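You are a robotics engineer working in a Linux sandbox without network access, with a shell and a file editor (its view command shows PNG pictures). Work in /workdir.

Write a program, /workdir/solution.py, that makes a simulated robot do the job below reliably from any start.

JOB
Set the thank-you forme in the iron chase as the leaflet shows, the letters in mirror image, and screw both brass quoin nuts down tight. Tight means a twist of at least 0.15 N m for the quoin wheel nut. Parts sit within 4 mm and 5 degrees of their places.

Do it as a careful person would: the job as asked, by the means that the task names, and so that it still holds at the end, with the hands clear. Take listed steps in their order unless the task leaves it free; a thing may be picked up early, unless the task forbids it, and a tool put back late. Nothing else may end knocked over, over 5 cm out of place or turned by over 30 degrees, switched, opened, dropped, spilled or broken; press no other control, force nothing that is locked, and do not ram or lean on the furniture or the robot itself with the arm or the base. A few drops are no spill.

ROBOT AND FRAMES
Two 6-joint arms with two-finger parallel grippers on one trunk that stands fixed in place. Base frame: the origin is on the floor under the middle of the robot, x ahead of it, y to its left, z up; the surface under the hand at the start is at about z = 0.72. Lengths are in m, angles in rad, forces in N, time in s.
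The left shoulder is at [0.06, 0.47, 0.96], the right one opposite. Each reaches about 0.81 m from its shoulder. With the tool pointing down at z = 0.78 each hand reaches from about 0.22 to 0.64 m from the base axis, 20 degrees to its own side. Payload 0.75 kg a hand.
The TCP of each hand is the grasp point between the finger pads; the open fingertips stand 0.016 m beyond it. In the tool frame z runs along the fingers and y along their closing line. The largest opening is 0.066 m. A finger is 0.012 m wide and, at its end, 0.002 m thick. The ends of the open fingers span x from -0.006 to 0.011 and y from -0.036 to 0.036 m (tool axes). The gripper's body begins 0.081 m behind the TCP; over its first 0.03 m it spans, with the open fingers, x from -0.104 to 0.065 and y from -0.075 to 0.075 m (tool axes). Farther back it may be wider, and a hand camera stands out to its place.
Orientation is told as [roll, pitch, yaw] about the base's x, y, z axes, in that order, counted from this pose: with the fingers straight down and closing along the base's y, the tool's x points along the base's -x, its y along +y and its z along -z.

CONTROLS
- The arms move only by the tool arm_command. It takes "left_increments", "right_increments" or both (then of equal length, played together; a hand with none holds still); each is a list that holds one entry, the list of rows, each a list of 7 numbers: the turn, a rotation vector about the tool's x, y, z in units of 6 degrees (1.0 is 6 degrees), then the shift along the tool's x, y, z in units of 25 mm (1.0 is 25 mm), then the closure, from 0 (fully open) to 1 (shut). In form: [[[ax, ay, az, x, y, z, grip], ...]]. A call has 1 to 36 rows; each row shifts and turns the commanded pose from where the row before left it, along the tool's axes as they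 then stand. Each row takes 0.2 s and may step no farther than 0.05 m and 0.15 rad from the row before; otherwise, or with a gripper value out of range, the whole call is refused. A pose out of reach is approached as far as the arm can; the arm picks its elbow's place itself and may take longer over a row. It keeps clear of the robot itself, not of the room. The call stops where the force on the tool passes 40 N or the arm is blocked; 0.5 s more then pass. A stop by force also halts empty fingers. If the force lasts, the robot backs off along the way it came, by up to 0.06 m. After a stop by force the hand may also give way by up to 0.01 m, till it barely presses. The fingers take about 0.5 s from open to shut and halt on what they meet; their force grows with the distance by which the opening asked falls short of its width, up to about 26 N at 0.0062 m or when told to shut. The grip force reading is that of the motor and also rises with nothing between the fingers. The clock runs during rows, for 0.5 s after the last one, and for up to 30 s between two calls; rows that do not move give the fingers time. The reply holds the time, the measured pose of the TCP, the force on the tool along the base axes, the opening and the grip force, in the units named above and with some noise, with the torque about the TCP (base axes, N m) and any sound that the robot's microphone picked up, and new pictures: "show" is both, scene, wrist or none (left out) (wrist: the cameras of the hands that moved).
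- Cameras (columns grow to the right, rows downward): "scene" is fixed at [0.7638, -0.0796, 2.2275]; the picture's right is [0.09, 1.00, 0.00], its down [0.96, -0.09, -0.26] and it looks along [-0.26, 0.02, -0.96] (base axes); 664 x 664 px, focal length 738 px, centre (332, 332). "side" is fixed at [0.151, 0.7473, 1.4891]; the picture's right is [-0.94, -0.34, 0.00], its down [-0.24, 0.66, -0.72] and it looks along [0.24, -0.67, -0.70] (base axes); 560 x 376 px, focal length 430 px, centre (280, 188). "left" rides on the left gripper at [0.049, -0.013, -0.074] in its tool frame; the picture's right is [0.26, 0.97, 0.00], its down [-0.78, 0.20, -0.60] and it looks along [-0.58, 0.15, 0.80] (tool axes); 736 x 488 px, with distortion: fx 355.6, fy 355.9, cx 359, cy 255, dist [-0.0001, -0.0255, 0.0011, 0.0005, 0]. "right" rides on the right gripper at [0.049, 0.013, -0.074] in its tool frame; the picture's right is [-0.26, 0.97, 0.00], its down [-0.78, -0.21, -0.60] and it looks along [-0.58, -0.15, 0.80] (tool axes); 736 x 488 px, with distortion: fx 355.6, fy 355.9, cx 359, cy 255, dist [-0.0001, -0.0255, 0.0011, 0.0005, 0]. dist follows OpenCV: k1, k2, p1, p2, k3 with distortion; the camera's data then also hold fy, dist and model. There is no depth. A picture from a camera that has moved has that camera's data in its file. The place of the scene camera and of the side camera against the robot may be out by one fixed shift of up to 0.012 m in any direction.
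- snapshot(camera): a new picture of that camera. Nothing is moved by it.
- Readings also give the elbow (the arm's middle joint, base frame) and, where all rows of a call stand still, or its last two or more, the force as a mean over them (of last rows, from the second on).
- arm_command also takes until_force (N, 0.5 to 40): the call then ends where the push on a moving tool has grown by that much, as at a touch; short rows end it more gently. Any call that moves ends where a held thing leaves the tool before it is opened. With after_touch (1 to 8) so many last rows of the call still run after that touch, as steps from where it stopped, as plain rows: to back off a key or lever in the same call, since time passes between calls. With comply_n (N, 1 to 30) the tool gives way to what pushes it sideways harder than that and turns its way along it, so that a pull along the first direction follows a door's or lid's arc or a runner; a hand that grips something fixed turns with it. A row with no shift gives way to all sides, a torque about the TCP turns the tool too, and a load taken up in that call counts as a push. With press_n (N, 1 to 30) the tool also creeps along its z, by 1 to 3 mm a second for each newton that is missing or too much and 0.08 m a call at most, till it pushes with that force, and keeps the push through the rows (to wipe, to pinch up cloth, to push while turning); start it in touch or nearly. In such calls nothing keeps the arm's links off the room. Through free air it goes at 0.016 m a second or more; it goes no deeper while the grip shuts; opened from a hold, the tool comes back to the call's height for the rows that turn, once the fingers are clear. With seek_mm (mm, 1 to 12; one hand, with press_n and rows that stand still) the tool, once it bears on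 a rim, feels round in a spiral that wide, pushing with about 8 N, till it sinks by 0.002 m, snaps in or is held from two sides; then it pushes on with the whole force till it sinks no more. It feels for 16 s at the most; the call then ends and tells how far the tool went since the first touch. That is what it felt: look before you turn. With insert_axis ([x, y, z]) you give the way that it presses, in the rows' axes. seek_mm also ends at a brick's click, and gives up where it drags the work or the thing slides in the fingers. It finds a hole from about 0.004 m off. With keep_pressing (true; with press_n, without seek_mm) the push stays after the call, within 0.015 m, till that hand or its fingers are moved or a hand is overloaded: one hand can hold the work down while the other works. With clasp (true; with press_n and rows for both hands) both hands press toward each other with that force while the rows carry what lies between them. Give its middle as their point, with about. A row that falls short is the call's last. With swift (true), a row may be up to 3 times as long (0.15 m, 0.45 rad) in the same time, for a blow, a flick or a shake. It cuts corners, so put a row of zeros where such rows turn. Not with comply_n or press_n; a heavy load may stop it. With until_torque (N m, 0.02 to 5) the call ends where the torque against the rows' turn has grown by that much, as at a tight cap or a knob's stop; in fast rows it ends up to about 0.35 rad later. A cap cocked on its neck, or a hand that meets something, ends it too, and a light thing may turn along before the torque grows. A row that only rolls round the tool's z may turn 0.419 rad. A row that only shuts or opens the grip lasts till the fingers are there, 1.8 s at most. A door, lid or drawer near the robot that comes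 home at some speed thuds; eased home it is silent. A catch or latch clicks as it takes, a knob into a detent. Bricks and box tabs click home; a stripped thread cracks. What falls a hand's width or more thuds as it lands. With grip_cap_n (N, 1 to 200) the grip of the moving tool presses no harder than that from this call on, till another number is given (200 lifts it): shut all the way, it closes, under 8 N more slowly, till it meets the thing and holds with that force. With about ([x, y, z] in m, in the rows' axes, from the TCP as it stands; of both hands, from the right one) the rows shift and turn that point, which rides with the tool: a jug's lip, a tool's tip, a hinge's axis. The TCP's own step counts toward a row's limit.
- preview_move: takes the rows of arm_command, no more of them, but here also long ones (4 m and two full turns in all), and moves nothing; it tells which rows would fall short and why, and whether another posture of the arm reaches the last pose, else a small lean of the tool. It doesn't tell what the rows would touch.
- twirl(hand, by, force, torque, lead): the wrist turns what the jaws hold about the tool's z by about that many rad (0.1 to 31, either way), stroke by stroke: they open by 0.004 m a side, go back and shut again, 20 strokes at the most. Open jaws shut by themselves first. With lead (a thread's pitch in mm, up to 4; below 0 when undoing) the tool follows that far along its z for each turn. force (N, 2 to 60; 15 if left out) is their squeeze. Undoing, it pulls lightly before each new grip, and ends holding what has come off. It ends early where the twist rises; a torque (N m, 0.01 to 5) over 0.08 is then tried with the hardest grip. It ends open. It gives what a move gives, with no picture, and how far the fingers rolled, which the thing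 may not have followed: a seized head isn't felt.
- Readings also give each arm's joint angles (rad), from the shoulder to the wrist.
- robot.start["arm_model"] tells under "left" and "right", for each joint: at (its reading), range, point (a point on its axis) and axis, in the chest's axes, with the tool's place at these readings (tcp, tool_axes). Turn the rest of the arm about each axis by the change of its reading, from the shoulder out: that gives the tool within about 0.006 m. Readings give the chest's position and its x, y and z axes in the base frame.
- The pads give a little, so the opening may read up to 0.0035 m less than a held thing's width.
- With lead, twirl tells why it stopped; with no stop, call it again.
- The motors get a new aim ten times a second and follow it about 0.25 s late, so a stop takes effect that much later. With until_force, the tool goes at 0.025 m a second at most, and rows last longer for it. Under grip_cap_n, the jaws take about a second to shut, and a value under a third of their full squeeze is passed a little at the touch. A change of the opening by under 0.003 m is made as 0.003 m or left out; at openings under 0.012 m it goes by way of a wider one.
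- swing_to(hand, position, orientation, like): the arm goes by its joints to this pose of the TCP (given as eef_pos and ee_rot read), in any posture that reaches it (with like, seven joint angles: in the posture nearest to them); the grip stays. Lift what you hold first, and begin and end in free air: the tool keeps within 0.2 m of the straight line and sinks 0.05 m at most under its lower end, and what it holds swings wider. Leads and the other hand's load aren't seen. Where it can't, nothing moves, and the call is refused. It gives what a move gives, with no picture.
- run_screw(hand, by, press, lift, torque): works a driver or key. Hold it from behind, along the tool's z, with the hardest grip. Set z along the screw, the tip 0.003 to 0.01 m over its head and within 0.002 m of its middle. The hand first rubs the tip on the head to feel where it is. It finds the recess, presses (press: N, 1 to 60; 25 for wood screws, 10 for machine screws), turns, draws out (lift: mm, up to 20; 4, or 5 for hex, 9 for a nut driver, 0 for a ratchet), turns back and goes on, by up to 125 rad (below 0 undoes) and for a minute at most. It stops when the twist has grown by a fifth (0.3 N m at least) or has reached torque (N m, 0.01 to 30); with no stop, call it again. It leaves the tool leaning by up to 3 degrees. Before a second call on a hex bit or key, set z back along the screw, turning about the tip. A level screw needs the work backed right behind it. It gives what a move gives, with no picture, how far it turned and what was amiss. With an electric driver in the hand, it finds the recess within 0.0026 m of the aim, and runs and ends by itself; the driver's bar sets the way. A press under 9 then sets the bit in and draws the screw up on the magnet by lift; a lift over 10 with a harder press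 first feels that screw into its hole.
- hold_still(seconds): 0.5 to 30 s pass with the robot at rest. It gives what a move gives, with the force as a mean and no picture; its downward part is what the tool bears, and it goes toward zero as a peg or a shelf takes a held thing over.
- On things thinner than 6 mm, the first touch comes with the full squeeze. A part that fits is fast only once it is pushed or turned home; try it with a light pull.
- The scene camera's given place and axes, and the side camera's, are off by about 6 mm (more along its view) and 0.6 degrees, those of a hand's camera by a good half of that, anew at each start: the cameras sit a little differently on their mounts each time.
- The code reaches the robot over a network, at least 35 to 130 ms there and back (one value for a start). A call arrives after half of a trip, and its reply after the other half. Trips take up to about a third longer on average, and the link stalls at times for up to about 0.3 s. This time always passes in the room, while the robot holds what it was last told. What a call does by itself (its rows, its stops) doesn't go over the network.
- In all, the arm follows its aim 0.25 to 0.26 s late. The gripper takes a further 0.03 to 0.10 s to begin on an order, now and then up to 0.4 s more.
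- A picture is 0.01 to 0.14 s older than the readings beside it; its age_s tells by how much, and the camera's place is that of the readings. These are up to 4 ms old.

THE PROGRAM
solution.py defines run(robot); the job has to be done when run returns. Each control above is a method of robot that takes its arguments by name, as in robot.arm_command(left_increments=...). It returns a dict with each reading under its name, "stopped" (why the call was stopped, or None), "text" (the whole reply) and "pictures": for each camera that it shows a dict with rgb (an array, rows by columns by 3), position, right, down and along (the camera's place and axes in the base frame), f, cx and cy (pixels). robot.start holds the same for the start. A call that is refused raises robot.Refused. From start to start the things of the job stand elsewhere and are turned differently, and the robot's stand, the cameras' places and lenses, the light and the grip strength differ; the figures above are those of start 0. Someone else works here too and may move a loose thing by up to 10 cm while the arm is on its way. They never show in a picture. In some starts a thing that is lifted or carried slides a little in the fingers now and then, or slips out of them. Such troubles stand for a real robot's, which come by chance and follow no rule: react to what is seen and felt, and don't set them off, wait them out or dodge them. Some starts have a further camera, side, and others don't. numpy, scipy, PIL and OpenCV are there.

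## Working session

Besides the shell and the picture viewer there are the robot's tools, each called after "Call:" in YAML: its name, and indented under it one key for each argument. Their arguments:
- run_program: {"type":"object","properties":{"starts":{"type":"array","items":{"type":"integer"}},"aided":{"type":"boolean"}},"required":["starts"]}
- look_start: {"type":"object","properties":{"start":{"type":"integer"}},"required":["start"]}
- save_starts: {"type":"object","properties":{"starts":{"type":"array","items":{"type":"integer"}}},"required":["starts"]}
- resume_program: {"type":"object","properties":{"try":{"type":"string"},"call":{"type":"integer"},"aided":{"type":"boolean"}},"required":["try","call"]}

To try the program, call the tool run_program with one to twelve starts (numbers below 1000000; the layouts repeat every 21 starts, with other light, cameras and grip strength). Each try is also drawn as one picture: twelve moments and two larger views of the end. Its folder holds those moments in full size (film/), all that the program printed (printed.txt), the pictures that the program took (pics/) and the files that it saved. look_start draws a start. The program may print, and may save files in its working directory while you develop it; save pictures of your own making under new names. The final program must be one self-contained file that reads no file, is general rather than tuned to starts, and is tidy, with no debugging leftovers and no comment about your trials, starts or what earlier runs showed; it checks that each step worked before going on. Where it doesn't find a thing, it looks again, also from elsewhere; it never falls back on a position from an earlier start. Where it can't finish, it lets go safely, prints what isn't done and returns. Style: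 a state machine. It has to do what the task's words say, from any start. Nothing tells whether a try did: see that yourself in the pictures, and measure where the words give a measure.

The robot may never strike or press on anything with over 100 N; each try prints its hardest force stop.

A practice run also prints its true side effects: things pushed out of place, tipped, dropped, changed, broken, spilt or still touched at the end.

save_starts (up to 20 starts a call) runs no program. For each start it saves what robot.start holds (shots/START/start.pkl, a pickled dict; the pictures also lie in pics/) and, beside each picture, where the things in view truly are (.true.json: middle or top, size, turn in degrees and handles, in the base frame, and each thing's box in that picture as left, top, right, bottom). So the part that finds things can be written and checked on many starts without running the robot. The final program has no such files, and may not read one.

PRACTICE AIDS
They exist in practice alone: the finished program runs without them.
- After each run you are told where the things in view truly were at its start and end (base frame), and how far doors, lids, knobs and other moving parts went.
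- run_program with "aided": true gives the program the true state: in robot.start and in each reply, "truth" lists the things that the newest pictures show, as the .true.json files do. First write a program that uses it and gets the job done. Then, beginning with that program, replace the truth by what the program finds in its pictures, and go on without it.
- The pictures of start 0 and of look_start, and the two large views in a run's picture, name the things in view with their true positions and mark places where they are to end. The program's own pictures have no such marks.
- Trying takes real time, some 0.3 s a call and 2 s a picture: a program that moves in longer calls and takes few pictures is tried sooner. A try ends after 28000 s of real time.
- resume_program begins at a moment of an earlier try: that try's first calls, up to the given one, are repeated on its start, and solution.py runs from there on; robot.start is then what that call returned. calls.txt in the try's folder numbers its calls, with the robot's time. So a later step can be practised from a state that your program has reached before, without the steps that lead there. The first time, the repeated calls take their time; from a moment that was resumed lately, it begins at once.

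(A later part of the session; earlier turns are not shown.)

Call:
run_program:
  starts: [112,113,114,115,116,117,118,119,120,121,122,123]

```text
start 112: the program ran to its end; ended at 2707 s after 1317 calls; force stops 0; side effects: none; picture: runs/026_start112/film.png
truly, at the start (base frame, m): wood letter o block middle [0.308, -0.177, 0.732], turned -24.0 degrees; wood letter t block middle [0.559, 0.272, 0.732], turned -176.0 degrees; wood heart ornament middle [0.338, -0.095, 0.732], turned -177.0 degrees; wood letter n block middle [0.322, 0.194, 0.732], turned 10.0 degrees; wood letter u block middle [0.548, 0.42, 0.732], turned 169.0 degrees; wood letter k block middle [0.373, 0.465, 0.732], turned 74.0 degrees; wood letter a block middle [0.205, -0.003, 0.732], turned -106.0 degrees; wood heart ornament middle [0.332, 0.069, 0.732], turned 24.0 degrees; wood letter h block middle [0.483, 0.247, 0.732], turned -101.0 degrees; wood letter y block middle [0.21, 0.311, 0.732], turned -64.0 degrees; wide furniture block middle [0.246, -0.284, 0.727], turned 161.0 degrees; wide furniture block middle [0.386, -0.326, 0.727], turned 84.0 degrees; narrow furniture block middle [0.628, -0.438, 0.727], turned -58.0 degrees; narrow furniture block middle [0.616, -0.587, 0.727], turned 173.0 degrees; reglet strip middle [0.399, -0.487, 0.727], turned -12.0 degrees; quoin bar middle [0.475, -0.33, 0.727], turned -87.0 degrees
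truly, at the end (base frame, m): wood letter o block middle [0.467, -0.061, 0.738], turned -90.0 degrees; wood letter t block middle [0.521, -0.12, 0.738], turned -90.0 degrees; wood heart ornament middle [0.467, -0.003, 0.738], turned -90.0 degrees; wood letter n block middle [0.521, -0.031, 0.738], turned -90.0 degrees; wood letter u block middle [0.467, -0.031, 0.738], turned -90.0 degrees; wood letter k block middle [0.521, -0.002, 0.738], turned -90.0 degrees; wood letter a block middle [0.521, -0.062, 0.738], turned -90.0 degrees; wood heart ornament middle [0.467, -0.119, 0.738], turned -90.0 degrees; wood letter h block middle [0.521, -0.093, 0.738], turned 90.0 degrees; wood letter y block middle [0.467, -0.091, 0.738], turned -90.0 degrees; wide furniture block middle [0.556, -0.061, 0.733], turned 90.0 degrees; wide furniture block middle [0.433, -0.061, 0.733], turned 90.0 degrees; narrow furniture block middle [0.494, -0.141, 0.733], turned -90.0 degrees; narrow furniture block middle [0.494, 0.019, 0.733], turned -90.0 degrees; reglet strip middle [0.494, -0.061, 0.733], turned 90.0 degrees; quoin bar middle [0.405, -0.062, 0.733], turned 90.0 degrees
to do 0

start 113: the program ran to its end; ended at 2625 s after 1257 calls; force stops 1, the hardest at 40 N; side effects: none; picture: runs/026_start113/film.png
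truly, at the start (base frame, m): wood letter o block middle [0.303, -0.031, 0.732], turned -135.0 degrees; wood letter t block middle [0.499, 0.336, 0.732], turned -5.0 degrees; wood heart ornament middle [0.274, 0.111, 0.732], turned -136.0 degrees; wood letter n block middle [0.394, 0.162, 0.732], turned 99.0 degrees; wood letter u block middle [0.337, 0.474, 0.732], turned 161.0 degrees; wood letter k block middle [0.309, 0.255, 0.732], turned 94.0 degrees; wood letter a block middle [0.491, 0.212, 0.732], turned 178.0 degrees; wood heart ornament middle [0.194, 0.252, 0.732], turned 41.0 degrees; wood letter h block middle [0.682, 0.158, 0.732], turned 6.0 degrees; wood letter y block middle [0.547, 0.225, 0.732], turned -162.0 degrees; wide furniture block middle [0.281, -0.196, 0.727], turned -4.0 degrees; wide furniture block middle [0.423, -0.29, 0.727], turned -90.0 degrees; narrow furniture block middle [0.381, -0.434, 0.727], turned -95.0 degrees; narrow furniture block middle [0.466, -0.532, 0.727], turned -37.0 degrees; reglet strip middle [0.296, -0.293, 0.727], turned -124.0 degrees; quoin bar middle [0.603, -0.313, 0.727], turned 97.0 degrees
truly, at the end (base frame, m): wood letter o block middle [0.467, -0.011, 0.738], turned 90.0 degrees; wood letter t block middle [0.521, -0.07, 0.738], turned -90.0 degrees; wood heart ornament middle [0.467, -0.069, 0.738], turned -90.0 degrees; wood letter n block middle [0.521, 0.019, 0.738], turned 90.0 degrees; wood letter u block middle [0.467, 0.019, 0.738], turned -90.0 degrees; wood letter k block middle [0.521, 0.048, 0.738], turned -90.0 degrees; wood letter a block middle [0.521, -0.012, 0.738], turned -90.0 degrees; wood heart ornament middle [0.467, 0.047, 0.738], turned -90.0 degrees; wood letter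 h block middle [0.521, -0.043, 0.738], turned -90.0 degrees; wood letter y block middle [0.467, -0.041, 0.738], turned -90.0 degrees; wide furniture block middle [0.556, -0.011, 0.733], turned -90.0 degrees; wide furniture block middle [0.432, -0.011, 0.733], turned -90.0 degrees; narrow furniture block middle [0.494, 0.069, 0.733], turned -90.0 degrees; narrow furniture block middle [0.494, -0.091, 0.733], turned 90.0 degrees; reglet strip middle [0.494, -0.011, 0.733], turned 90.0 degrees; quoin bar middle [0.48, -0.114, 0.733], turned 180.0 degrees
start_nut: stopped in row 4 (left hand): the force on the tool passed its limit at 40 N (the readings are from after the stop); the commanded pose is now the measured one
to do 0

start 114: the program ran to its end; ended at 2710 s after 1312 calls; force stops 0; side effects: none; picture: runs/026_start114/film.png
truly, at the start (base frame, m): wood letter o block middle [0.295, 0.27, 0.732], turned 157.0 degrees; wood letter t block middle [0.298, 0.04, 0.732], turned 173.0 degrees; wood heart ornament middle [0.478, 0.428, 0.732], turned 14.0 degrees; wood letter n block middle [0.335, -0.054, 0.732], turned 95.0 degrees; wood letter u block middle [0.309, 0.21, 0.732], turned -81.0 degrees; wood letter k block middle [0.445, 0.231, 0.732], turned 58.0 degrees; wood letter a block middle [0.469, 0.51, 0.732], turned 132.0 degrees; wood heart ornament middle [0.602, 0.253, 0.732], turned -172.0 degrees; wood letter h block middle [0.566, 0.4, 0.732], turned -130.0 degrees; wood letter y block middle [0.48, 0.165, 0.732], turned -76.0 degrees; wide furniture block middle [0.468, -0.276, 0.727], turned 76.0 degrees; wide furniture block middle [0.364, -0.175, 0.727], turned -74.0 degrees; narrow furniture block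 middle [0.243, -0.38, 0.727], turned 154.0 degrees; narrow furniture block middle [0.642, -0.43, 0.727], turned -97.0 degrees; reglet strip middle [0.391, -0.547, 0.727], turned 16.0 degrees; quoin bar middle [0.55, -0.268, 0.727], turned -89.0 degrees
truly, at the end (base frame, m): wood letter o block middle [0.517, -0.011, 0.738], turned -90.0 degrees; wood letter t block middle [0.571, -0.07, 0.738], turned -90.0 degrees; wood heart ornament middle [0.517, 0.047, 0.738], turned -90.0 degrees; wood letter n block middle [0.571, 0.019, 0.738], turned 90.0 degrees; wood letter u block middle [0.517, 0.019, 0.738], turned -90.0 degrees; wood letter k block middle [0.571, 0.048, 0.738], turned -90.0 degrees; wood letter a block middle [0.571, -0.012, 0.738], turned -90.0 degrees; wood heart ornament middle [0.517, -0.069, 0.738], turned -90.0 degrees; wood letter h block middle [0.571, -0.043, 0.738], turned -90.0 degrees; wood letter y block middle [0.517, -0.041, 0.738], turned -90.0 degrees; wide furniture block middle [0.606, -0.011, 0.733], turned 90.0 degrees; wide furniture block middle [0.483, -0.011, 0.733], turned -90.0 degrees; narrow furniture block middle [0.544, 0.069, 0.733], turned -90.0 degrees; narrow furniture block middle [0.544, -0.091, 0.733], turned -90.0 degrees; reglet strip middle [0.544, -0.011, 0.733], turned -90.0 degrees; quoin bar middle [0.529, -0.114, 0.733], turned 0.0 degrees
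to do 0

start 115: the program ran to its end; ended at 2823 s after 1357 calls; force stops 0; side effects: none; picture: runs/026_start115/film.png
truly, at the start (base frame, m): wood letter o block middle [0.326, -0.151, 0.732], turned -106.0 degrees; wood letter t block middle [0.371, 0.271, 0.732], turned -116.0 degrees; wood heart ornament middle [0.456, 0.096, 0.732], turned 86.0 degrees; wood letter n block middle [0.372, -0.093, 0.732], turned -174.0 degrees; wood letter u block middle [0.271, 0.002, 0.732], turned 27.0 degrees; wood letter k block middle [0.357, 0.113, 0.732], turned 179.0 degrees; wood letter a block middle [0.565, 0.185, 0.732], turned -109.0 degrees; wood heart ornament middle [0.46, 0.186, 0.732], turned 35.0 degrees; wood letter h block middle [0.617, 0.389, 0.732], turned -104.0 degrees; wood letter y block middle [0.523, 0.336, 0.732], turned -116.0 degrees; wide furniture block middle [0.333, -0.353, 0.727], turned -97.0 degrees; wide furniture block middle [0.487, -0.371, 0.727], turned -66.0 degrees; narrow furniture block middle [0.396, -0.392, 0.727], turned -179.0 degrees; narrow furniture block middle [0.451, -0.575, 0.727], turned 130.0 degrees; reglet strip middle [0.358, -0.662, 0.727], turned 175.0 degrees; quoin bar middle [0.63, -0.472, 0.727], turned 34.0 degrees
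truly, at the end (base frame, m): wood letter o block middle [0.517, -0.111, 0.738], turned 90.0 degrees; wood letter t block middle [0.571, -0.17, 0.738], turned -90.0 degrees; wood heart ornament middle [0.517, -0.169, 0.738], turned -90.0 degrees; wood letter n block middle [0.571, -0.081, 0.738], turned 90.0 degrees; wood letter u block middle [0.517, -0.081, 0.738], turned -90.0 degrees; wood letter k block middle [0.571, -0.052, 0.738], turned -90.0 degrees; wood letter a block middle [0.571, -0.112, 0.738], turned -90.0 degrees; wood heart ornament middle [0.517, -0.053, 0.738], turned -90.0 degrees; wood letter h block middle [0.571, -0.143, 0.738], turned 90.0 degrees; wood letter y block middle [0.517, -0.141, 0.738], turned -90.0 degrees; wide furniture block middle [0.605, -0.111, 0.733], turned -90.0 degrees; wide furniture block middle [0.482, -0.111, 0.733], turned -90.0 degrees; narrow furniture block middle [0.544, -0.031, 0.733], turned 90.0 degrees; narrow furniture block middle [0.544, -0.191, 0.733], turned 90.0 degrees; reglet strip middle [0.544, -0.111, 0.733], turned 90.0 degrees; quoin bar middle [0.454, -0.113, 0.733], turned 90.0 degrees
to do 0

start 116: the program ran to its end; ended at 2627 s after 1254 calls; force stops 0; side effects: none; picture: runs/026_start116/film.png
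truly, at the start (base frame, m): wood letter o block middle [0.26, 0.053, 0.732], turned -44.0 degrees; wood letter t block middle [0.363, 0.567, 0.732], turned 178.0 degrees; wood heart ornament middle [0.572, 0.325, 0.732], turned -105.0 degrees; wood letter n block middle [0.302, 0.312, 0.732], turned -177.0 degrees; wood letter u block middle [0.48, 0.212, 0.732], turned 51.0 degrees; wood letter k block middle [0.481, 0.466, 0.732], turned -41.0 degrees; wood letter a block middle [0.298, 0.22, 0.732], turned 109.0 degrees; wood heart ornament middle [0.476, 0.291, 0.732], turned 80.0 degrees; wood letter h block middle [0.379, 0.343, 0.732], turned 94.0 degrees; wood letter y block middle [0.364, 0.212, 0.732], turned 127.0 degrees; wide furniture block middle [0.241, -0.053, 0.727], turned -177.0 degrees; wide furniture block middle [0.448, -0.268, 0.727], turned -71.0 degrees; narrow furniture block middle [0.29, -0.378, 0.727], turned 104.0 degrees; narrow furniture block middle [0.495, -0.373, 0.727], turned 92.0 degrees; reglet strip middle [0.654, -0.16, 0.727], turned 66.0 degrees; quoin bar middle [0.676, -0.378, 0.727], turned -11.0 degrees
truly, at the end (base frame, m): wood letter o block middle [0.467, 0.039, 0.738], turned 90.0 degrees; wood letter t block middle [0.521, -0.02, 0.738], turned -90.0 degrees; wood heart ornament middle [0.467, 0.097, 0.738], turned -90.0 degrees; wood letter n block middle [0.521, 0.069, 0.738], turned -90.0 degrees; wood letter u block middle [0.467, 0.069, 0.738], turned -90.0 degrees; wood letter k block middle [0.521, 0.098, 0.738], turned -90.0 degrees; wood letter a block middle [0.521, 0.038, 0.738], turned -90.0 degrees; wood heart ornament middle [0.467, -0.019, 0.738], turned -90.0 degrees; wood letter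 h block middle [0.521, 0.007, 0.738], turned 90.0 degrees; wood letter y block middle [0.467, 0.009, 0.738], turned -90.0 degrees; wide furniture block middle [0.432, 0.039, 0.733], turned 90.0 degrees; wide furniture block middle [0.556, 0.039, 0.733], turned -90.0 degrees; narrow furniture block middle [0.493, 0.119, 0.733], turned -90.0 degrees; narrow furniture block middle [0.494, -0.041, 0.733], turned 90.0 degrees; reglet strip middle [0.494, 0.039, 0.733], turned 90.0 degrees; quoin bar middle [0.405, 0.039, 0.733], turned 90.0 degrees
carry: stopped in row 13 (right hand): the held thing left the tool; the commanded pose is now the measured one
recover: the nut is not where it was
to do 0

start 117: the program ran to its end; ended at 3009 s after 1393 calls; force stops 1, the hardest at 40 N; side effects: none; picture: runs/026_start117/film.png
truly, at the start (base frame, m): wood letter o block middle [0.495, 0.339, 0.732], turned -140.0 degrees; wood letter t block middle [0.483, 0.551, 0.732], turned 63.0 degrees; wood heart ornament middle [0.522, 0.401, 0.732], turned 111.0 degrees; wood letter n block middle [0.249, 0.128, 0.732], turned -9.0 degrees; wood letter u block middle [0.414, 0.267, 0.732], turned -98.0 degrees; wood letter k block middle [0.212, 0.447, 0.732], turned 90.0 degrees; wood letter a block middle [0.595, 0.377, 0.732], turned 173.0 degrees; wood heart ornament middle [0.401, 0.209, 0.732], turned -151.0 degrees; wood letter h block middle [0.306, 0.208, 0.732], turned -154.0 degrees; wood letter y block middle [0.484, 0.263, 0.732], turned -96.0 degrees; wide furniture block middle [0.368, -0.246, 0.727], turned -82.0 degrees; wide furniture block middle [0.502, -0.229, 0.727], turned -122.0 degrees; narrow furniture block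 middle [0.66, -0.186, 0.727], turned 118.0 degrees; narrow furniture block middle [0.614, -0.346, 0.727], turned -28.0 degrees; reglet strip middle [0.441, -0.365, 0.727], turned 167.0 degrees; quoin bar middle [0.383, -0.47, 0.727], turned -17.0 degrees
truly, at the end (base frame, m): wood letter o block middle [0.467, 0.039, 0.738], turned 90.0 degrees; wood letter t block middle [0.521, -0.02, 0.738], turned -90.0 degrees; wood heart ornament middle [0.467, 0.097, 0.738], turned -90.0 degrees; wood letter n block middle [0.521, 0.069, 0.738], turned 90.0 degrees; wood letter u block middle [0.467, 0.069, 0.738], turned -90.0 degrees; wood letter k block middle [0.521, 0.098, 0.738], turned -90.0 degrees; wood letter a block middle [0.521, 0.038, 0.738], turned -90.0 degrees; wood heart ornament middle [0.467, -0.019, 0.738], turned -90.0 degrees; wood letter h block middle [0.521, 0.007, 0.738], turned 90.0 degrees; wood letter y block middle [0.467, 0.009, 0.738], turned -90.0 degrees; wide furniture block middle [0.556, 0.039, 0.733], turned -90.0 degrees; wide furniture block middle [0.433, 0.039, 0.733], turned -90.0 degrees; narrow furniture block middle [0.493, 0.119, 0.733], turned 90.0 degrees; narrow furniture block middle [0.494, -0.041, 0.733], turned -90.0 degrees; reglet strip middle [0.494, 0.039, 0.733], turned 90.0 degrees; quoin bar middle [0.48, -0.063, 0.733], turned 0.0 degrees
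set_down: stopped in row 1 (left hand): the force on the tool passed its limit at 40 N (the readings are from after the stop); the commanded pose is now the measured one
recover: the N is not where it was
to do 0

start 118: the program ran to its end; ended at 2567 s after 1208 calls; force stops 0; side effects: none; picture: runs/026_start118/film.png
truly, at the start (base frame, m): wood letter o block middle [0.364, 0.301, 0.732], turned -60.0 degrees; wood letter t block middle [0.467, 0.378, 0.732], turned -40.0 degrees; wood heart ornament middle [0.393, 0.521, 0.732], turned 138.0 degrees; wood letter n block middle [0.538, 0.44, 0.732], turned 87.0 degrees; wood letter u block middle [0.295, 0.302, 0.732], turned 49.0 degrees; wood letter k block middle [0.31, 0.134, 0.732], turned -15.0 degrees; wood letter a block middle [0.56, 0.365, 0.732], turned -96.0 degrees; wood heart ornament middle [0.208, 0.344, 0.732], turned 140.0 degrees; wood letter h block middle [0.407, 0.219, 0.732], turned 121.0 degrees; wood letter y block middle [0.476, 0.608, 0.732], turned -87.0 degrees; wide furniture block middle [0.22, -0.042, 0.727], turned 168.0 degrees; wide furniture block middle [0.349, -0.21, 0.727], turned -119.0 degrees; narrow furniture block middle [0.384, -0.406, 0.727], turned -86.0 degrees; narrow furniture block middle [0.282, -0.503, 0.727], turned 60.0 degrees; reglet strip middle [0.294, -0.336, 0.727], turned 18.0 degrees; quoin bar middle [0.584, -0.155, 0.727], turned 11.0 degrees
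truly, at the end (base frame, m): wood letter o block middle [0.467, 0.039, 0.738], turned -90.0 degrees; wood letter t block middle [0.521, -0.02, 0.738], turned -90.0 degrees; wood heart ornament middle [0.467, -0.019, 0.738], turned -90.0 degrees; wood letter n block middle [0.521, 0.069, 0.738], turned 90.0 degrees; wood letter u block middle [0.467, 0.069, 0.738], turned -90.0 degrees; wood letter k block middle [0.521, 0.098, 0.738], turned -90.0 degrees; wood letter a block middle [0.521, 0.038, 0.738], turned -90.0 degrees; wood heart ornament middle [0.467, 0.097, 0.738], turned -90.0 degrees; wood letter h block middle [0.521, 0.007, 0.738], turned 90.0 degrees; wood letter y block middle [0.467, 0.009, 0.738], turned -90.0 degrees; wide furniture block middle [0.433, 0.039, 0.733], turned 90.0 degrees; wide furniture block middle [0.556, 0.039, 0.733], turned -90.0 degrees; narrow furniture block middle [0.494, -0.041, 0.733], turned -90.0 degrees; narrow furniture block middle [0.493, 0.119, 0.733], turned -90.0 degrees; reglet strip middle [0.494, 0.039, 0.733], turned -90.0 degrees; quoin bar middle [0.479, -0.063, 0.733], turned 1.0 degrees
to do 0

start 119: the program ran to its end; ended at 2366 s after 1049 calls; force stops 0; side effects: none; picture: runs/026_start119/film.png
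truly, at the start (base frame, m): wood letter o block middle [0.552, 0.336, 0.732], turned 29.0 degrees; wood letter t block middle [0.604, 0.266, 0.732], turned -62.0 degrees; wood heart ornament middle [0.416, 0.172, 0.732], turned -92.0 degrees; wood letter n block middle [0.374, 0.107, 0.732], turned -37.0 degrees; wood letter u block middle [0.421, 0.443, 0.732], turned 144.0 degrees; wood letter k block middle [0.538, 0.427, 0.732], turned -33.0 degrees; wood letter a block middle [0.368, 0.356, 0.732], turned -178.0 degrees; wood heart ornament middle [0.567, 0.186, 0.732], turned -24.0 degrees; wood letter h block middle [0.305, 0.291, 0.732], turned -131.0 degrees; wood letter y block middle [0.304, 0.123, 0.732], turned 88.0 degrees; wide furniture block middle [0.335, -0.593, 0.727], turned -51.0 degrees; wide furniture block middle [0.419, -0.355, 0.727], turned 45.0 degrees; narrow furniture block middle [0.488, -0.49, 0.727], turned -90.0 degrees; narrow furniture block middle [0.485, -0.447, 0.727], turned -86.0 degrees; reglet strip middle [0.325, -0.317, 0.727], turned 93.0 degrees; quoin bar middle [0.519, -0.329, 0.727], turned -98.0 degrees
truly, at the end (base frame, m): wood letter o block middle [0.467, -0.061, 0.738], turned -90.0 degrees; wood letter t block middle [0.521, -0.12, 0.738], turned -90.0 degrees; wood heart ornament middle [0.467, -0.119, 0.738], turned -90.0 degrees; wood letter n block middle [0.521, -0.031, 0.738], turned -90.0 degrees; wood letter u block middle [0.467, -0.031, 0.738], turned -90.0 degrees; wood letter k block middle [0.521, -0.002, 0.738], turned -90.0 degrees; wood letter a block middle [0.521, -0.062, 0.738], turned -90.0 degrees; wood heart ornament middle [0.467, -0.003, 0.738], turned -90.0 degrees; wood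 letter h block middle [0.521, -0.093, 0.738], turned 90.0 degrees; wood letter y block middle [0.467, -0.091, 0.738], turned -90.0 degrees; wide furniture block middle [0.338, -0.587, 0.733], turned -63.0 degrees; wide furniture block middle [0.556, -0.061, 0.733], turned 90.0 degrees; narrow furniture block middle [0.494, 0.019, 0.733], turned -90.0 degrees; narrow furniture block middle [0.485, -0.447, 0.727], turned -86.0 degrees; reglet strip middle [0.494, -0.061, 0.733], turned 90.0 degrees; quoin bar middle [0.519, -0.329, 0.727], turned -98.0 degrees
carry: stopped in row 6 (right hand): the held thing left the tool; the commanded pose is now the measured one
recover: the wide furniture is not where it was
carry: stopped in row 6 (right hand): the held thing left the tool; the commanded pose is now the measured one
recover: the wide furniture is not where it was
inspect: the wide furniture is not where it was
inspect: the wide furniture is not where it was
inspect: the wide furniture is not where it was
inspect: the wide furniture is not where it was
inspect: the wide furniture is not where it was
inspect: the wide furniture is not where it was
inspect: the wide furniture is not where it was
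inspect: the wide furniture is not where it was
inspect: the wide furniture is not where it was
Not done: wide furniture, narrow furniture, quoin, quoin, nut, nut
to do 6

start 120: the program ran to its end; ended at 3028 s after 1484 calls; force stops 0; side effects: none; picture: runs/026_start120/film.png
truly, at the start (base frame, m): wood letter o block middle [0.371, -0.036, 0.732], turned 3.0 degrees; wood letter t block middle [0.35, 0.07, 0.732], turned -46.0 degrees; wood heart ornament middle [0.329, 0.322, 0.732], turned 133.0 degrees; wood letter n block middle [0.344, 0.184, 0.732], turned 8.0 degrees; wood letter u block middle [0.593, 0.404, 0.732], turned -21.0 degrees; wood letter k block middle [0.395, 0.243, 0.732], turned 83.0 degrees; wood letter a block middle [0.413, 0.154, 0.732], turned 166.0 degrees; wood heart ornament middle [0.391, 0.456, 0.732], turned -33.0 degrees; wood letter h block middle [0.529, 0.287, 0.732], turned -170.0 degrees; wood letter y block middle [0.677, 0.513, 0.732], turned 26.0 degrees; wide furniture block middle [0.471, -0.261, 0.727], turned -74.0 degrees; wide furniture block middle [0.544, -0.562, 0.727], turned 155.0 degrees; narrow furniture block middle [0.345, -0.307, 0.727], turned -140.0 degrees; narrow furniture block middle [0.71, -0.213, 0.727], turned -58.0 degrees; reglet strip middle [0.296, -0.158, 0.727], turned 123.0 degrees; quoin bar middle [0.543, -0.309, 0.727], turned -89.0 degrees
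truly, at the end (base frame, m): wood letter o block middle [0.517, -0.009, 0.738], turned 90.0 degrees; wood letter t block middle [0.571, -0.068, 0.738], turned -90.0 degrees; wood heart ornament middle [0.517, -0.067, 0.738], turned -90.0 degrees; wood letter n block middle [0.571, 0.021, 0.738], turned -90.0 degrees; wood letter u block middle [0.517, 0.021, 0.738], turned -90.0 degrees; wood letter k block middle [0.571, 0.05, 0.738], turned -90.0 degrees; wood letter a block middle [0.571, -0.01, 0.738], turned -90.0 degrees; wood heart ornament middle [0.517, 0.049, 0.738], turned -90.0 degrees; wood letter h block middle [0.571, -0.041, 0.738], turned 90.0 degrees; wood letter y block middle [0.517, -0.039, 0.738], turned -90.0 degrees; wide furniture block middle [0.483, -0.009, 0.733], turned -90.0 degrees; wide furniture block middle [0.606, -0.009, 0.733], turned -90.0 degrees; narrow furniture block middle [0.543, 0.07, 0.734], turned 86.0 degrees; narrow furniture block middle [0.544, -0.089, 0.733], turned -90.0 degrees; reglet strip middle [0.544, -0.009, 0.733], turned 90.0 degrees; quoin bar middle [0.53, -0.114, 0.733], turned 0.0 degrees
grasp: the part does not show under the hand
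to do 0

start 121: the program ran to its end; ended at 3577 s after 1688 calls; force stops 0; side effects: none; picture: runs/026_start121/film.png
truly, at the start (base frame, m): wood letter o block middle [0.51, 0.41, 0.732], turned -91.0 degrees; wood letter t block middle [0.389, 0.226, 0.732], turned -22.0 degrees; wood heart ornament middle [0.465, 0.159, 0.732], turned -78.0 degrees; wood letter n block middle [0.318, -0.069, 0.732], turned -146.0 degrees; wood letter u block middle [0.305, 0.277, 0.732], turned -87.0 degrees; wood letter k block middle [0.304, 0.091, 0.732], turned -17.0 degrees; wood letter a block middle [0.281, 0.021, 0.732], turned 76.0 degrees; wood heart ornament middle [0.296, 0.381, 0.732], turned -79.0 degrees; wood letter h block middle [0.374, 0.137, 0.732], turned 12.0 degrees; wood letter y block middle [0.695, 0.418, 0.732], turned -76.0 degrees; wide furniture block middle [0.412, -0.251, 0.727], turned 50.0 degrees; wide furniture block middle [0.672, -0.321, 0.727], turned -42.0 degrees; narrow furniture block middle [0.562, -0.437, 0.727], turned -118.0 degrees; narrow furniture block middle [0.524, -0.555, 0.727], turned 116.0 degrees; reglet strip middle [0.327, -0.405, 0.727], turned -8.0 degrees; quoin bar middle [0.311, -0.148, 0.727], turned -2.0 degrees
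truly, at the end (base frame, m): wood letter o block middle [0.517, -0.011, 0.738], turned -90.0 degrees; wood letter t block middle [0.571, -0.07, 0.738], turned -90.0 degrees; wood heart ornament middle [0.517, 0.047, 0.738], turned -90.0 degrees; wood letter n block middle [0.571, 0.019, 0.738], turned -90.0 degrees; wood letter u block middle [0.517, 0.019, 0.738], turned -90.0 degrees; wood letter k block middle [0.571, 0.048, 0.738], turned -90.0 degrees; wood letter a block middle [0.571, -0.012, 0.738], turned -90.0 degrees; wood heart ornament middle [0.517, -0.069, 0.738], turned -90.0 degrees; wood letter h block middle [0.571, -0.043, 0.738], turned -90.0 degrees; wood letter y block middle [0.517, -0.041, 0.738], turned -90.0 degrees; wide furniture block middle [0.483, -0.011, 0.733], turned 90.0 degrees; wide furniture block middle [0.606, -0.011, 0.733], turned 90.0 degrees; narrow furniture block middle [0.544, -0.091, 0.733], turned 90.0 degrees; narrow furniture block middle [0.544, 0.069, 0.733], turned -90.0 degrees; reglet strip middle [0.544, -0.011, 0.733], turned -90.0 degrees; quoin bar middle [0.531, -0.114, 0.733], turned 0.0 degrees
grasp: the part does not show under the hand
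nudge: the N is not where it was
to do 0

start 122: the program ran to its end; ended at 3117 s after 1440 calls; force stops 0; side effects: none; picture: runs/026_start122/film.png
truly, at the start (base frame, m): wood letter o block middle [0.522, 0.371, 0.732], turned 4.0 degrees; wood letter t block middle [0.467, 0.176, 0.732], turned -3.0 degrees; wood heart ornament middle [0.306, 0.089, 0.732], turned -99.0 degrees; wood letter n block middle [0.522, 0.287, 0.732], turned -71.0 degrees; wood letter u block middle [0.297, -0.026, 0.732], turned 70.0 degrees; wood letter k block middle [0.607, 0.367, 0.732], turned 6.0 degrees; wood letter a block middle [0.567, 0.216, 0.732], turned -118.0 degrees; wood heart ornament middle [0.318, 0.171, 0.732], turned 116.0 degrees; wood letter h block middle [0.401, 0.182, 0.732], turned 133.0 degrees; wood letter y block middle [0.274, 0.456, 0.732], turned 127.0 degrees; wide furniture block middle [0.263, -0.142, 0.727], turned 35.0 degrees; wide furniture block middle [0.365, -0.305, 0.727], turned -157.0 degrees; narrow furniture block middle [0.583, -0.488, 0.727], turned -56.0 degrees; narrow furniture block middle [0.398, -0.517, 0.727], turned 16.0 degrees; reglet strip middle [0.626, -0.388, 0.727], turned 14.0 degrees; quoin bar middle [0.508, -0.32, 0.727], turned -91.0 degrees
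truly, at the end (base frame, m): wood letter o block middle [0.467, -0.061, 0.738], turned 90.0 degrees; wood letter t block middle [0.521, -0.12, 0.738], turned -90.0 degrees; wood heart ornament middle [0.467, -0.119, 0.738], turned -90.0 degrees; wood letter n block middle [0.521, -0.031, 0.738], turned -90.0 degrees; wood letter u block middle [0.467, -0.031, 0.738], turned -90.0 degrees; wood letter k block middle [0.521, -0.002, 0.738], turned -90.0 degrees; wood letter a block middle [0.521, -0.062, 0.738], turned -90.0 degrees; wood heart ornament middle [0.467, -0.003, 0.738], turned -90.0 degrees; wood letter h block middle [0.521, -0.093, 0.738], turned -90.0 degrees; wood letter y block middle [0.467, -0.091, 0.738], turned -90.0 degrees; wide furniture block middle [0.433, -0.061, 0.733], turned -90.0 degrees; wide furniture block middle [0.556, -0.061, 0.733], turned -90.0 degrees; narrow furniture block middle [0.494, 0.019, 0.733], turned -90.0 degrees; narrow furniture block middle [0.494, -0.141, 0.733], turned -90.0 degrees; reglet strip middle [0.494, -0.061, 0.733], turned -90.0 degrees; quoin bar middle [0.405, -0.062, 0.733], turned -90.0 degrees
grasp: the part does not show under the hand
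grasp: the part does not show under the hand
grasp: no way to take it
grasp: the part has turned in the fingers
grasp: stopped in row 7 (left hand): the held thing left the tool; the commanded pose is now the measured one
recover: the nut is not where it was
to do 0

start 123: the program ran to its end; ended at 2833 s after 1261 calls; force stops 0; side effects: none; picture: runs/026_start123/film.png
truly, at the start (base frame, m): wood letter o block middle [0.399, 0.478, 0.732], turned 152.0 degrees; wood letter t block middle [0.327, 0.069, 0.732], turned -49.0 degrees; wood heart ornament middle [0.542, 0.17, 0.732], turned -117.0 degrees; wood letter n block middle [0.532, 0.451, 0.732], turned 91.0 degrees; wood letter u block middle [0.407, 0.213, 0.732], turned -51.0 degrees; wood letter k block middle [0.481, 0.189, 0.732], turned -12.0 degrees; wood letter a block middle [0.576, 0.231, 0.732], turned -117.0 degrees; wood heart ornament middle [0.539, 0.362, 0.732], turned 160.0 degrees; wood letter h block middle [0.214, 0.39, 0.732], turned -180.0 degrees; wood letter y block middle [0.33, 0.232, 0.732], turned -97.0 degrees; wide furniture block middle [0.334, -0.338, 0.727], turned -102.0 degrees; wide furniture block middle [0.453, -0.349, 0.727], turned 144.0 degrees; narrow furniture block middle [0.415, -0.485, 0.727], turned -82.0 degrees; narrow furniture block middle [0.444, -0.539, 0.727], turned -85.0 degrees; reglet strip middle [0.273, -0.132, 0.727], turned 151.0 degrees; quoin bar middle [0.437, -0.615, 0.727], turned 19.0 degrees
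truly, at the end (base frame, m): wood letter o block middle [0.467, -0.061, 0.738], turned 90.0 degrees; wood letter t block middle [0.521, -0.12, 0.738], turned -90.0 degrees; wood heart ornament middle [0.467, -0.119, 0.738], turned -90.0 degrees; wood letter n block middle [0.521, -0.031, 0.738], turned 90.0 degrees; wood letter u block middle [0.467, -0.031, 0.738], turned -90.0 degrees; wood letter k block middle [0.521, -0.002, 0.738], turned -90.0 degrees; wood letter a block middle [0.521, -0.062, 0.738], turned -90.0 degrees; wood heart ornament middle [0.467, -0.003, 0.738], turned -90.0 degrees; wood letter h block middle [0.521, -0.093, 0.738], turned 90.0 degrees; wood letter y block middle [0.467, -0.091, 0.738], turned -90.0 degrees; wide furniture block middle [0.556, -0.061, 0.733], turned -90.0 degrees; wide furniture block middle [0.433, -0.061, 0.733], turned 90.0 degrees; narrow furniture block middle [0.494, 0.019, 0.733], turned 90.0 degrees; narrow furniture block middle [0.494, -0.141, 0.733], turned -90.0 degrees; reglet strip middle [0.494, -0.061, 0.733], turned -90.0 degrees; quoin bar middle [0.48, -0.164, 0.733], turned -180.0 degrees
to do 0
```

```bash
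cd /workdir; for r in 113 117 119 120 121 122; do echo == $r; grep "^!!" runs/026_start$r/log.txt | cut -c1-160; done
```

```text
== 113
!! #892 start_nut: stopped in row 4 (left hand): the force on the tool passed its limit at 40 N (the readings are from after the stop); the commanded pose is no
!! #1257 to do 0
== 117
!! #279 set_down: stopped in row 1 (left hand): the force on the tool passed its limit at 40 N (the readings are from after the stop); the commanded pose is now
!! #281 recover: the N is not where it was
!! #1393 to do 0
== 119
!! #148 carry: stopped in row 6 (right hand): the held thing left the tool; the commanded pose is now the measured one
!! #150 recover: the wide furniture is not where it was
!! #169 carry: stopped in row 6 (right hand): the held thing left the tool; the commanded pose is now the measured one
!! #171 recover: the wide furniture is not where it was
!! #929 inspect: the wide furniture is not where it was
!! #947 inspect: the wide furniture is not where it was
!! #965 inspect: the wide furniture is not where it was
!! #985 inspect: the wide furniture is not where it was
!! #997 inspect: the wide furniture is not where it was
!! #1009 inspect: the wide furniture is not where it was
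!! #1021 inspect: the wide furniture is not where it was
!! #1033 inspect: the wide furniture is not where it was
!! #1045 inspect: the wide furniture is not where it was
!! #1049 Not done: wide furniture, narrow furniture, quoin, quoin, nut, nut
!! #1049 to do 6
== 120
!! #114 grasp: the part does not show under the hand
!! #1484 to do 0
== 121
!! #245 grasp: the part does not show under the hand
!! #371 nudge: the N is not where it was
!! #1688 to do 0
== 122
!! #102 grasp: the part does not show under the hand
!! #115 grasp: the part does not show under the hand
!! #472 grasp: no way to take it
!! #1002 grasp: the part has turned in the fingers
!! #1050 grasp: stopped in row 7 (left hand): the held thing left the tool; the commanded pose is now the measured one
!! #1052 recover: the nut is not where it was
!! #1440 to do 0
```

View /workdir/runs/026_start120/film.png

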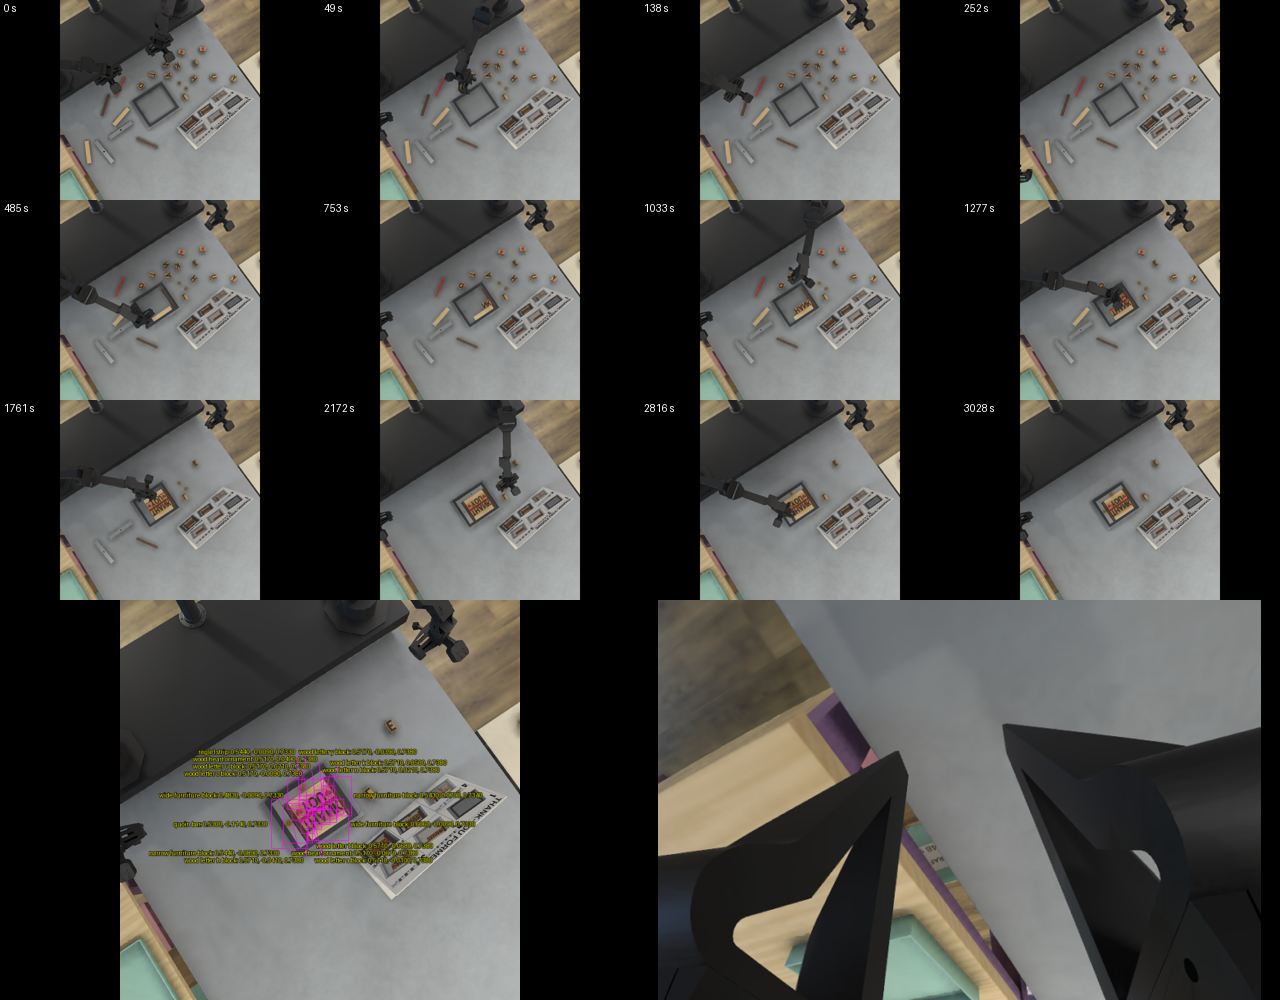

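```bash
cd /workdir/dev; cat lg.py | head -30; python lg.py 026_start120 85 175 | cut -c1-210
```

```text
"""lg.py RUN FROM TO [short]: the log between two call numbers, compact."""
import re,sys
def show(run,a,b,short=False):
    n=0; out=[]
    for l in open(f'/workdir/runs/{run}/log.txt'):
        l=re.sub(r'\s+',' ',l.strip()); m=re.search(r'#(\d+)',l)
        if m: n=int(m.group(1))
        if not a<=n<=b or 'stops so far' in l or l.startswith('>>') and 'stopped' in l: continue
        if re.match(r'#\d+ t\d+',l):
            w=l.split()
            if w[3] in('choose','next_slot','carry','survey','search'): continue
            out.append('\n%s %s %s:'%(w[0],w[3],w[4][:5] if len(w)>4 else '')); continue
        if short and l.startswith(('align','settle')): continue
        if ' spot' in l[:12] and short: continue
        l=re.sub(r'^#\d+ ','',l).replace('contact miss ','').replace('[ ','[').replace(' ]',']'); l=re.sub(r' doubt \[.*?\]','',l)
        if short: l=re.sub(r' q3 [\d.]+| sh [\d.]+ n \d+| true-fit.*','',l)
        out.append(l[:150 if not l.startswith('!!') else 90]+' |')
    print(' '.join(out))
if __name__=='__main__': show(sys.argv[1],int(sys.argv[2]),int(sys.argv[3]),len(sys.argv)>4)
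spot hea:0.85 hea:0.74 K:0.59 H:0.53 U:0.50 E:0.48 nut:0.46 edge -642 | spot Y:0.61 edge -642 | spot hea:0.73 nut:0.57 N:0.48 A:0.46 K:0.44 E:0.41 edge -642 | spot edge -642 | spot edge -642 | spot edge -642 | 
#108 inspect narro: spot nar:0.94 edge -642 | 
#111 grasp narro: plan awk 0.0 right tilt 0 tip [0. 0. 3.] w 16 staged 279.0 40.0 720.0 90.0d | near narrow furniture sh 0.00 n 0 moved [-1.2 -2.4 0. -0. 0. -1.9] | !! #114 grasp: the part does not show under t
#114 recover narro: 
#117 inspect narro: spot nar:0.84 edge -642 | 
#120 grasp narro: plan awk 0.0 right tilt 0 tip [0. 0. 3.] w 16 staged 279.0 40.0 720.0 90.0d | near narrow furniture sh 1.00 n 45 moved [-0.6 -0.3 -0. 0. 0. -0.1] | settle 0.5 -> 0.5 in 0 | [-1.3 -0.5 -0.4] F 
#132 stage narro: in hand sh 1.00 n 38 [-0. 0. -0.1 -0. -0. -0.] open 14.8 | [0.8 1.3 0.6] F [-1.6 -7.2 4.4] tq -0.02 op 14.8 q3 0.97 | 
#136 inspect narro: spot nar:0.98 T:0.64 reg:0.51 A:0.46 edge -642 | 
#140 grasp narro: plan awk 1.0 left tilt 13 tip [-25.9 0. 3.] w 16 gap [7. 12.] 540.7 57.1 726.0 -0.1d | near narrow furniture sh 1.00 n 54 moved [-0.9 0.3 0. -0. -0. 0.1] | settle 1.2 -> 1.2 in 0 | [0.5 0.4 -0
#151 set_down narro: in hand sh 0.98 n 51 [-0. 0.1 0.1 -0. 0.1 -0.1] open 14.8 | align [0. -0.4 0.1] | settle 2.6 -> 0.8 in 1 | [-0. 1.3 0.4] F [-8.3 9.2 4.6] tq 0.03 op 14.8 q3 0.76 | 
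#157 nudge narro: align [0.3 -0. 0.1] | near narrow furniture sh 0.91 n 49 moved [0.9 -0. 0. 0. -0. -0.1] | push dir 90 gaps [6.1 10.8] left tilt 21 open 56 stroke 19.8 | settle 1.8 -> 1.8 in 0 | [-1.4 0.6 -1.6
#165 nudge narro: align [0. 2.2 -0.2] | near narrow furniture sh 0.93 n 54 moved [-0.8 9.5 -0.1 0. 0. -0.2] | near narrow furniture sh 0.93 n 54 moved [-0.8 -1.4 -0.1 0. 0. -0.2] | push dir -0 gaps [6.9 1.2] le
#173 nudge narro: align [0.3 -0.1 -0.] | near narrow furniture sh 0.85 n 51 moved [7.6 -3.8 0. 0. -0. 0.] | near narrow furniture sh 0.85 n 51 moved [0.7 -3.8 0. 0. -0. 0.] | push dir 90 gaps [-0.7 5.] left til
```

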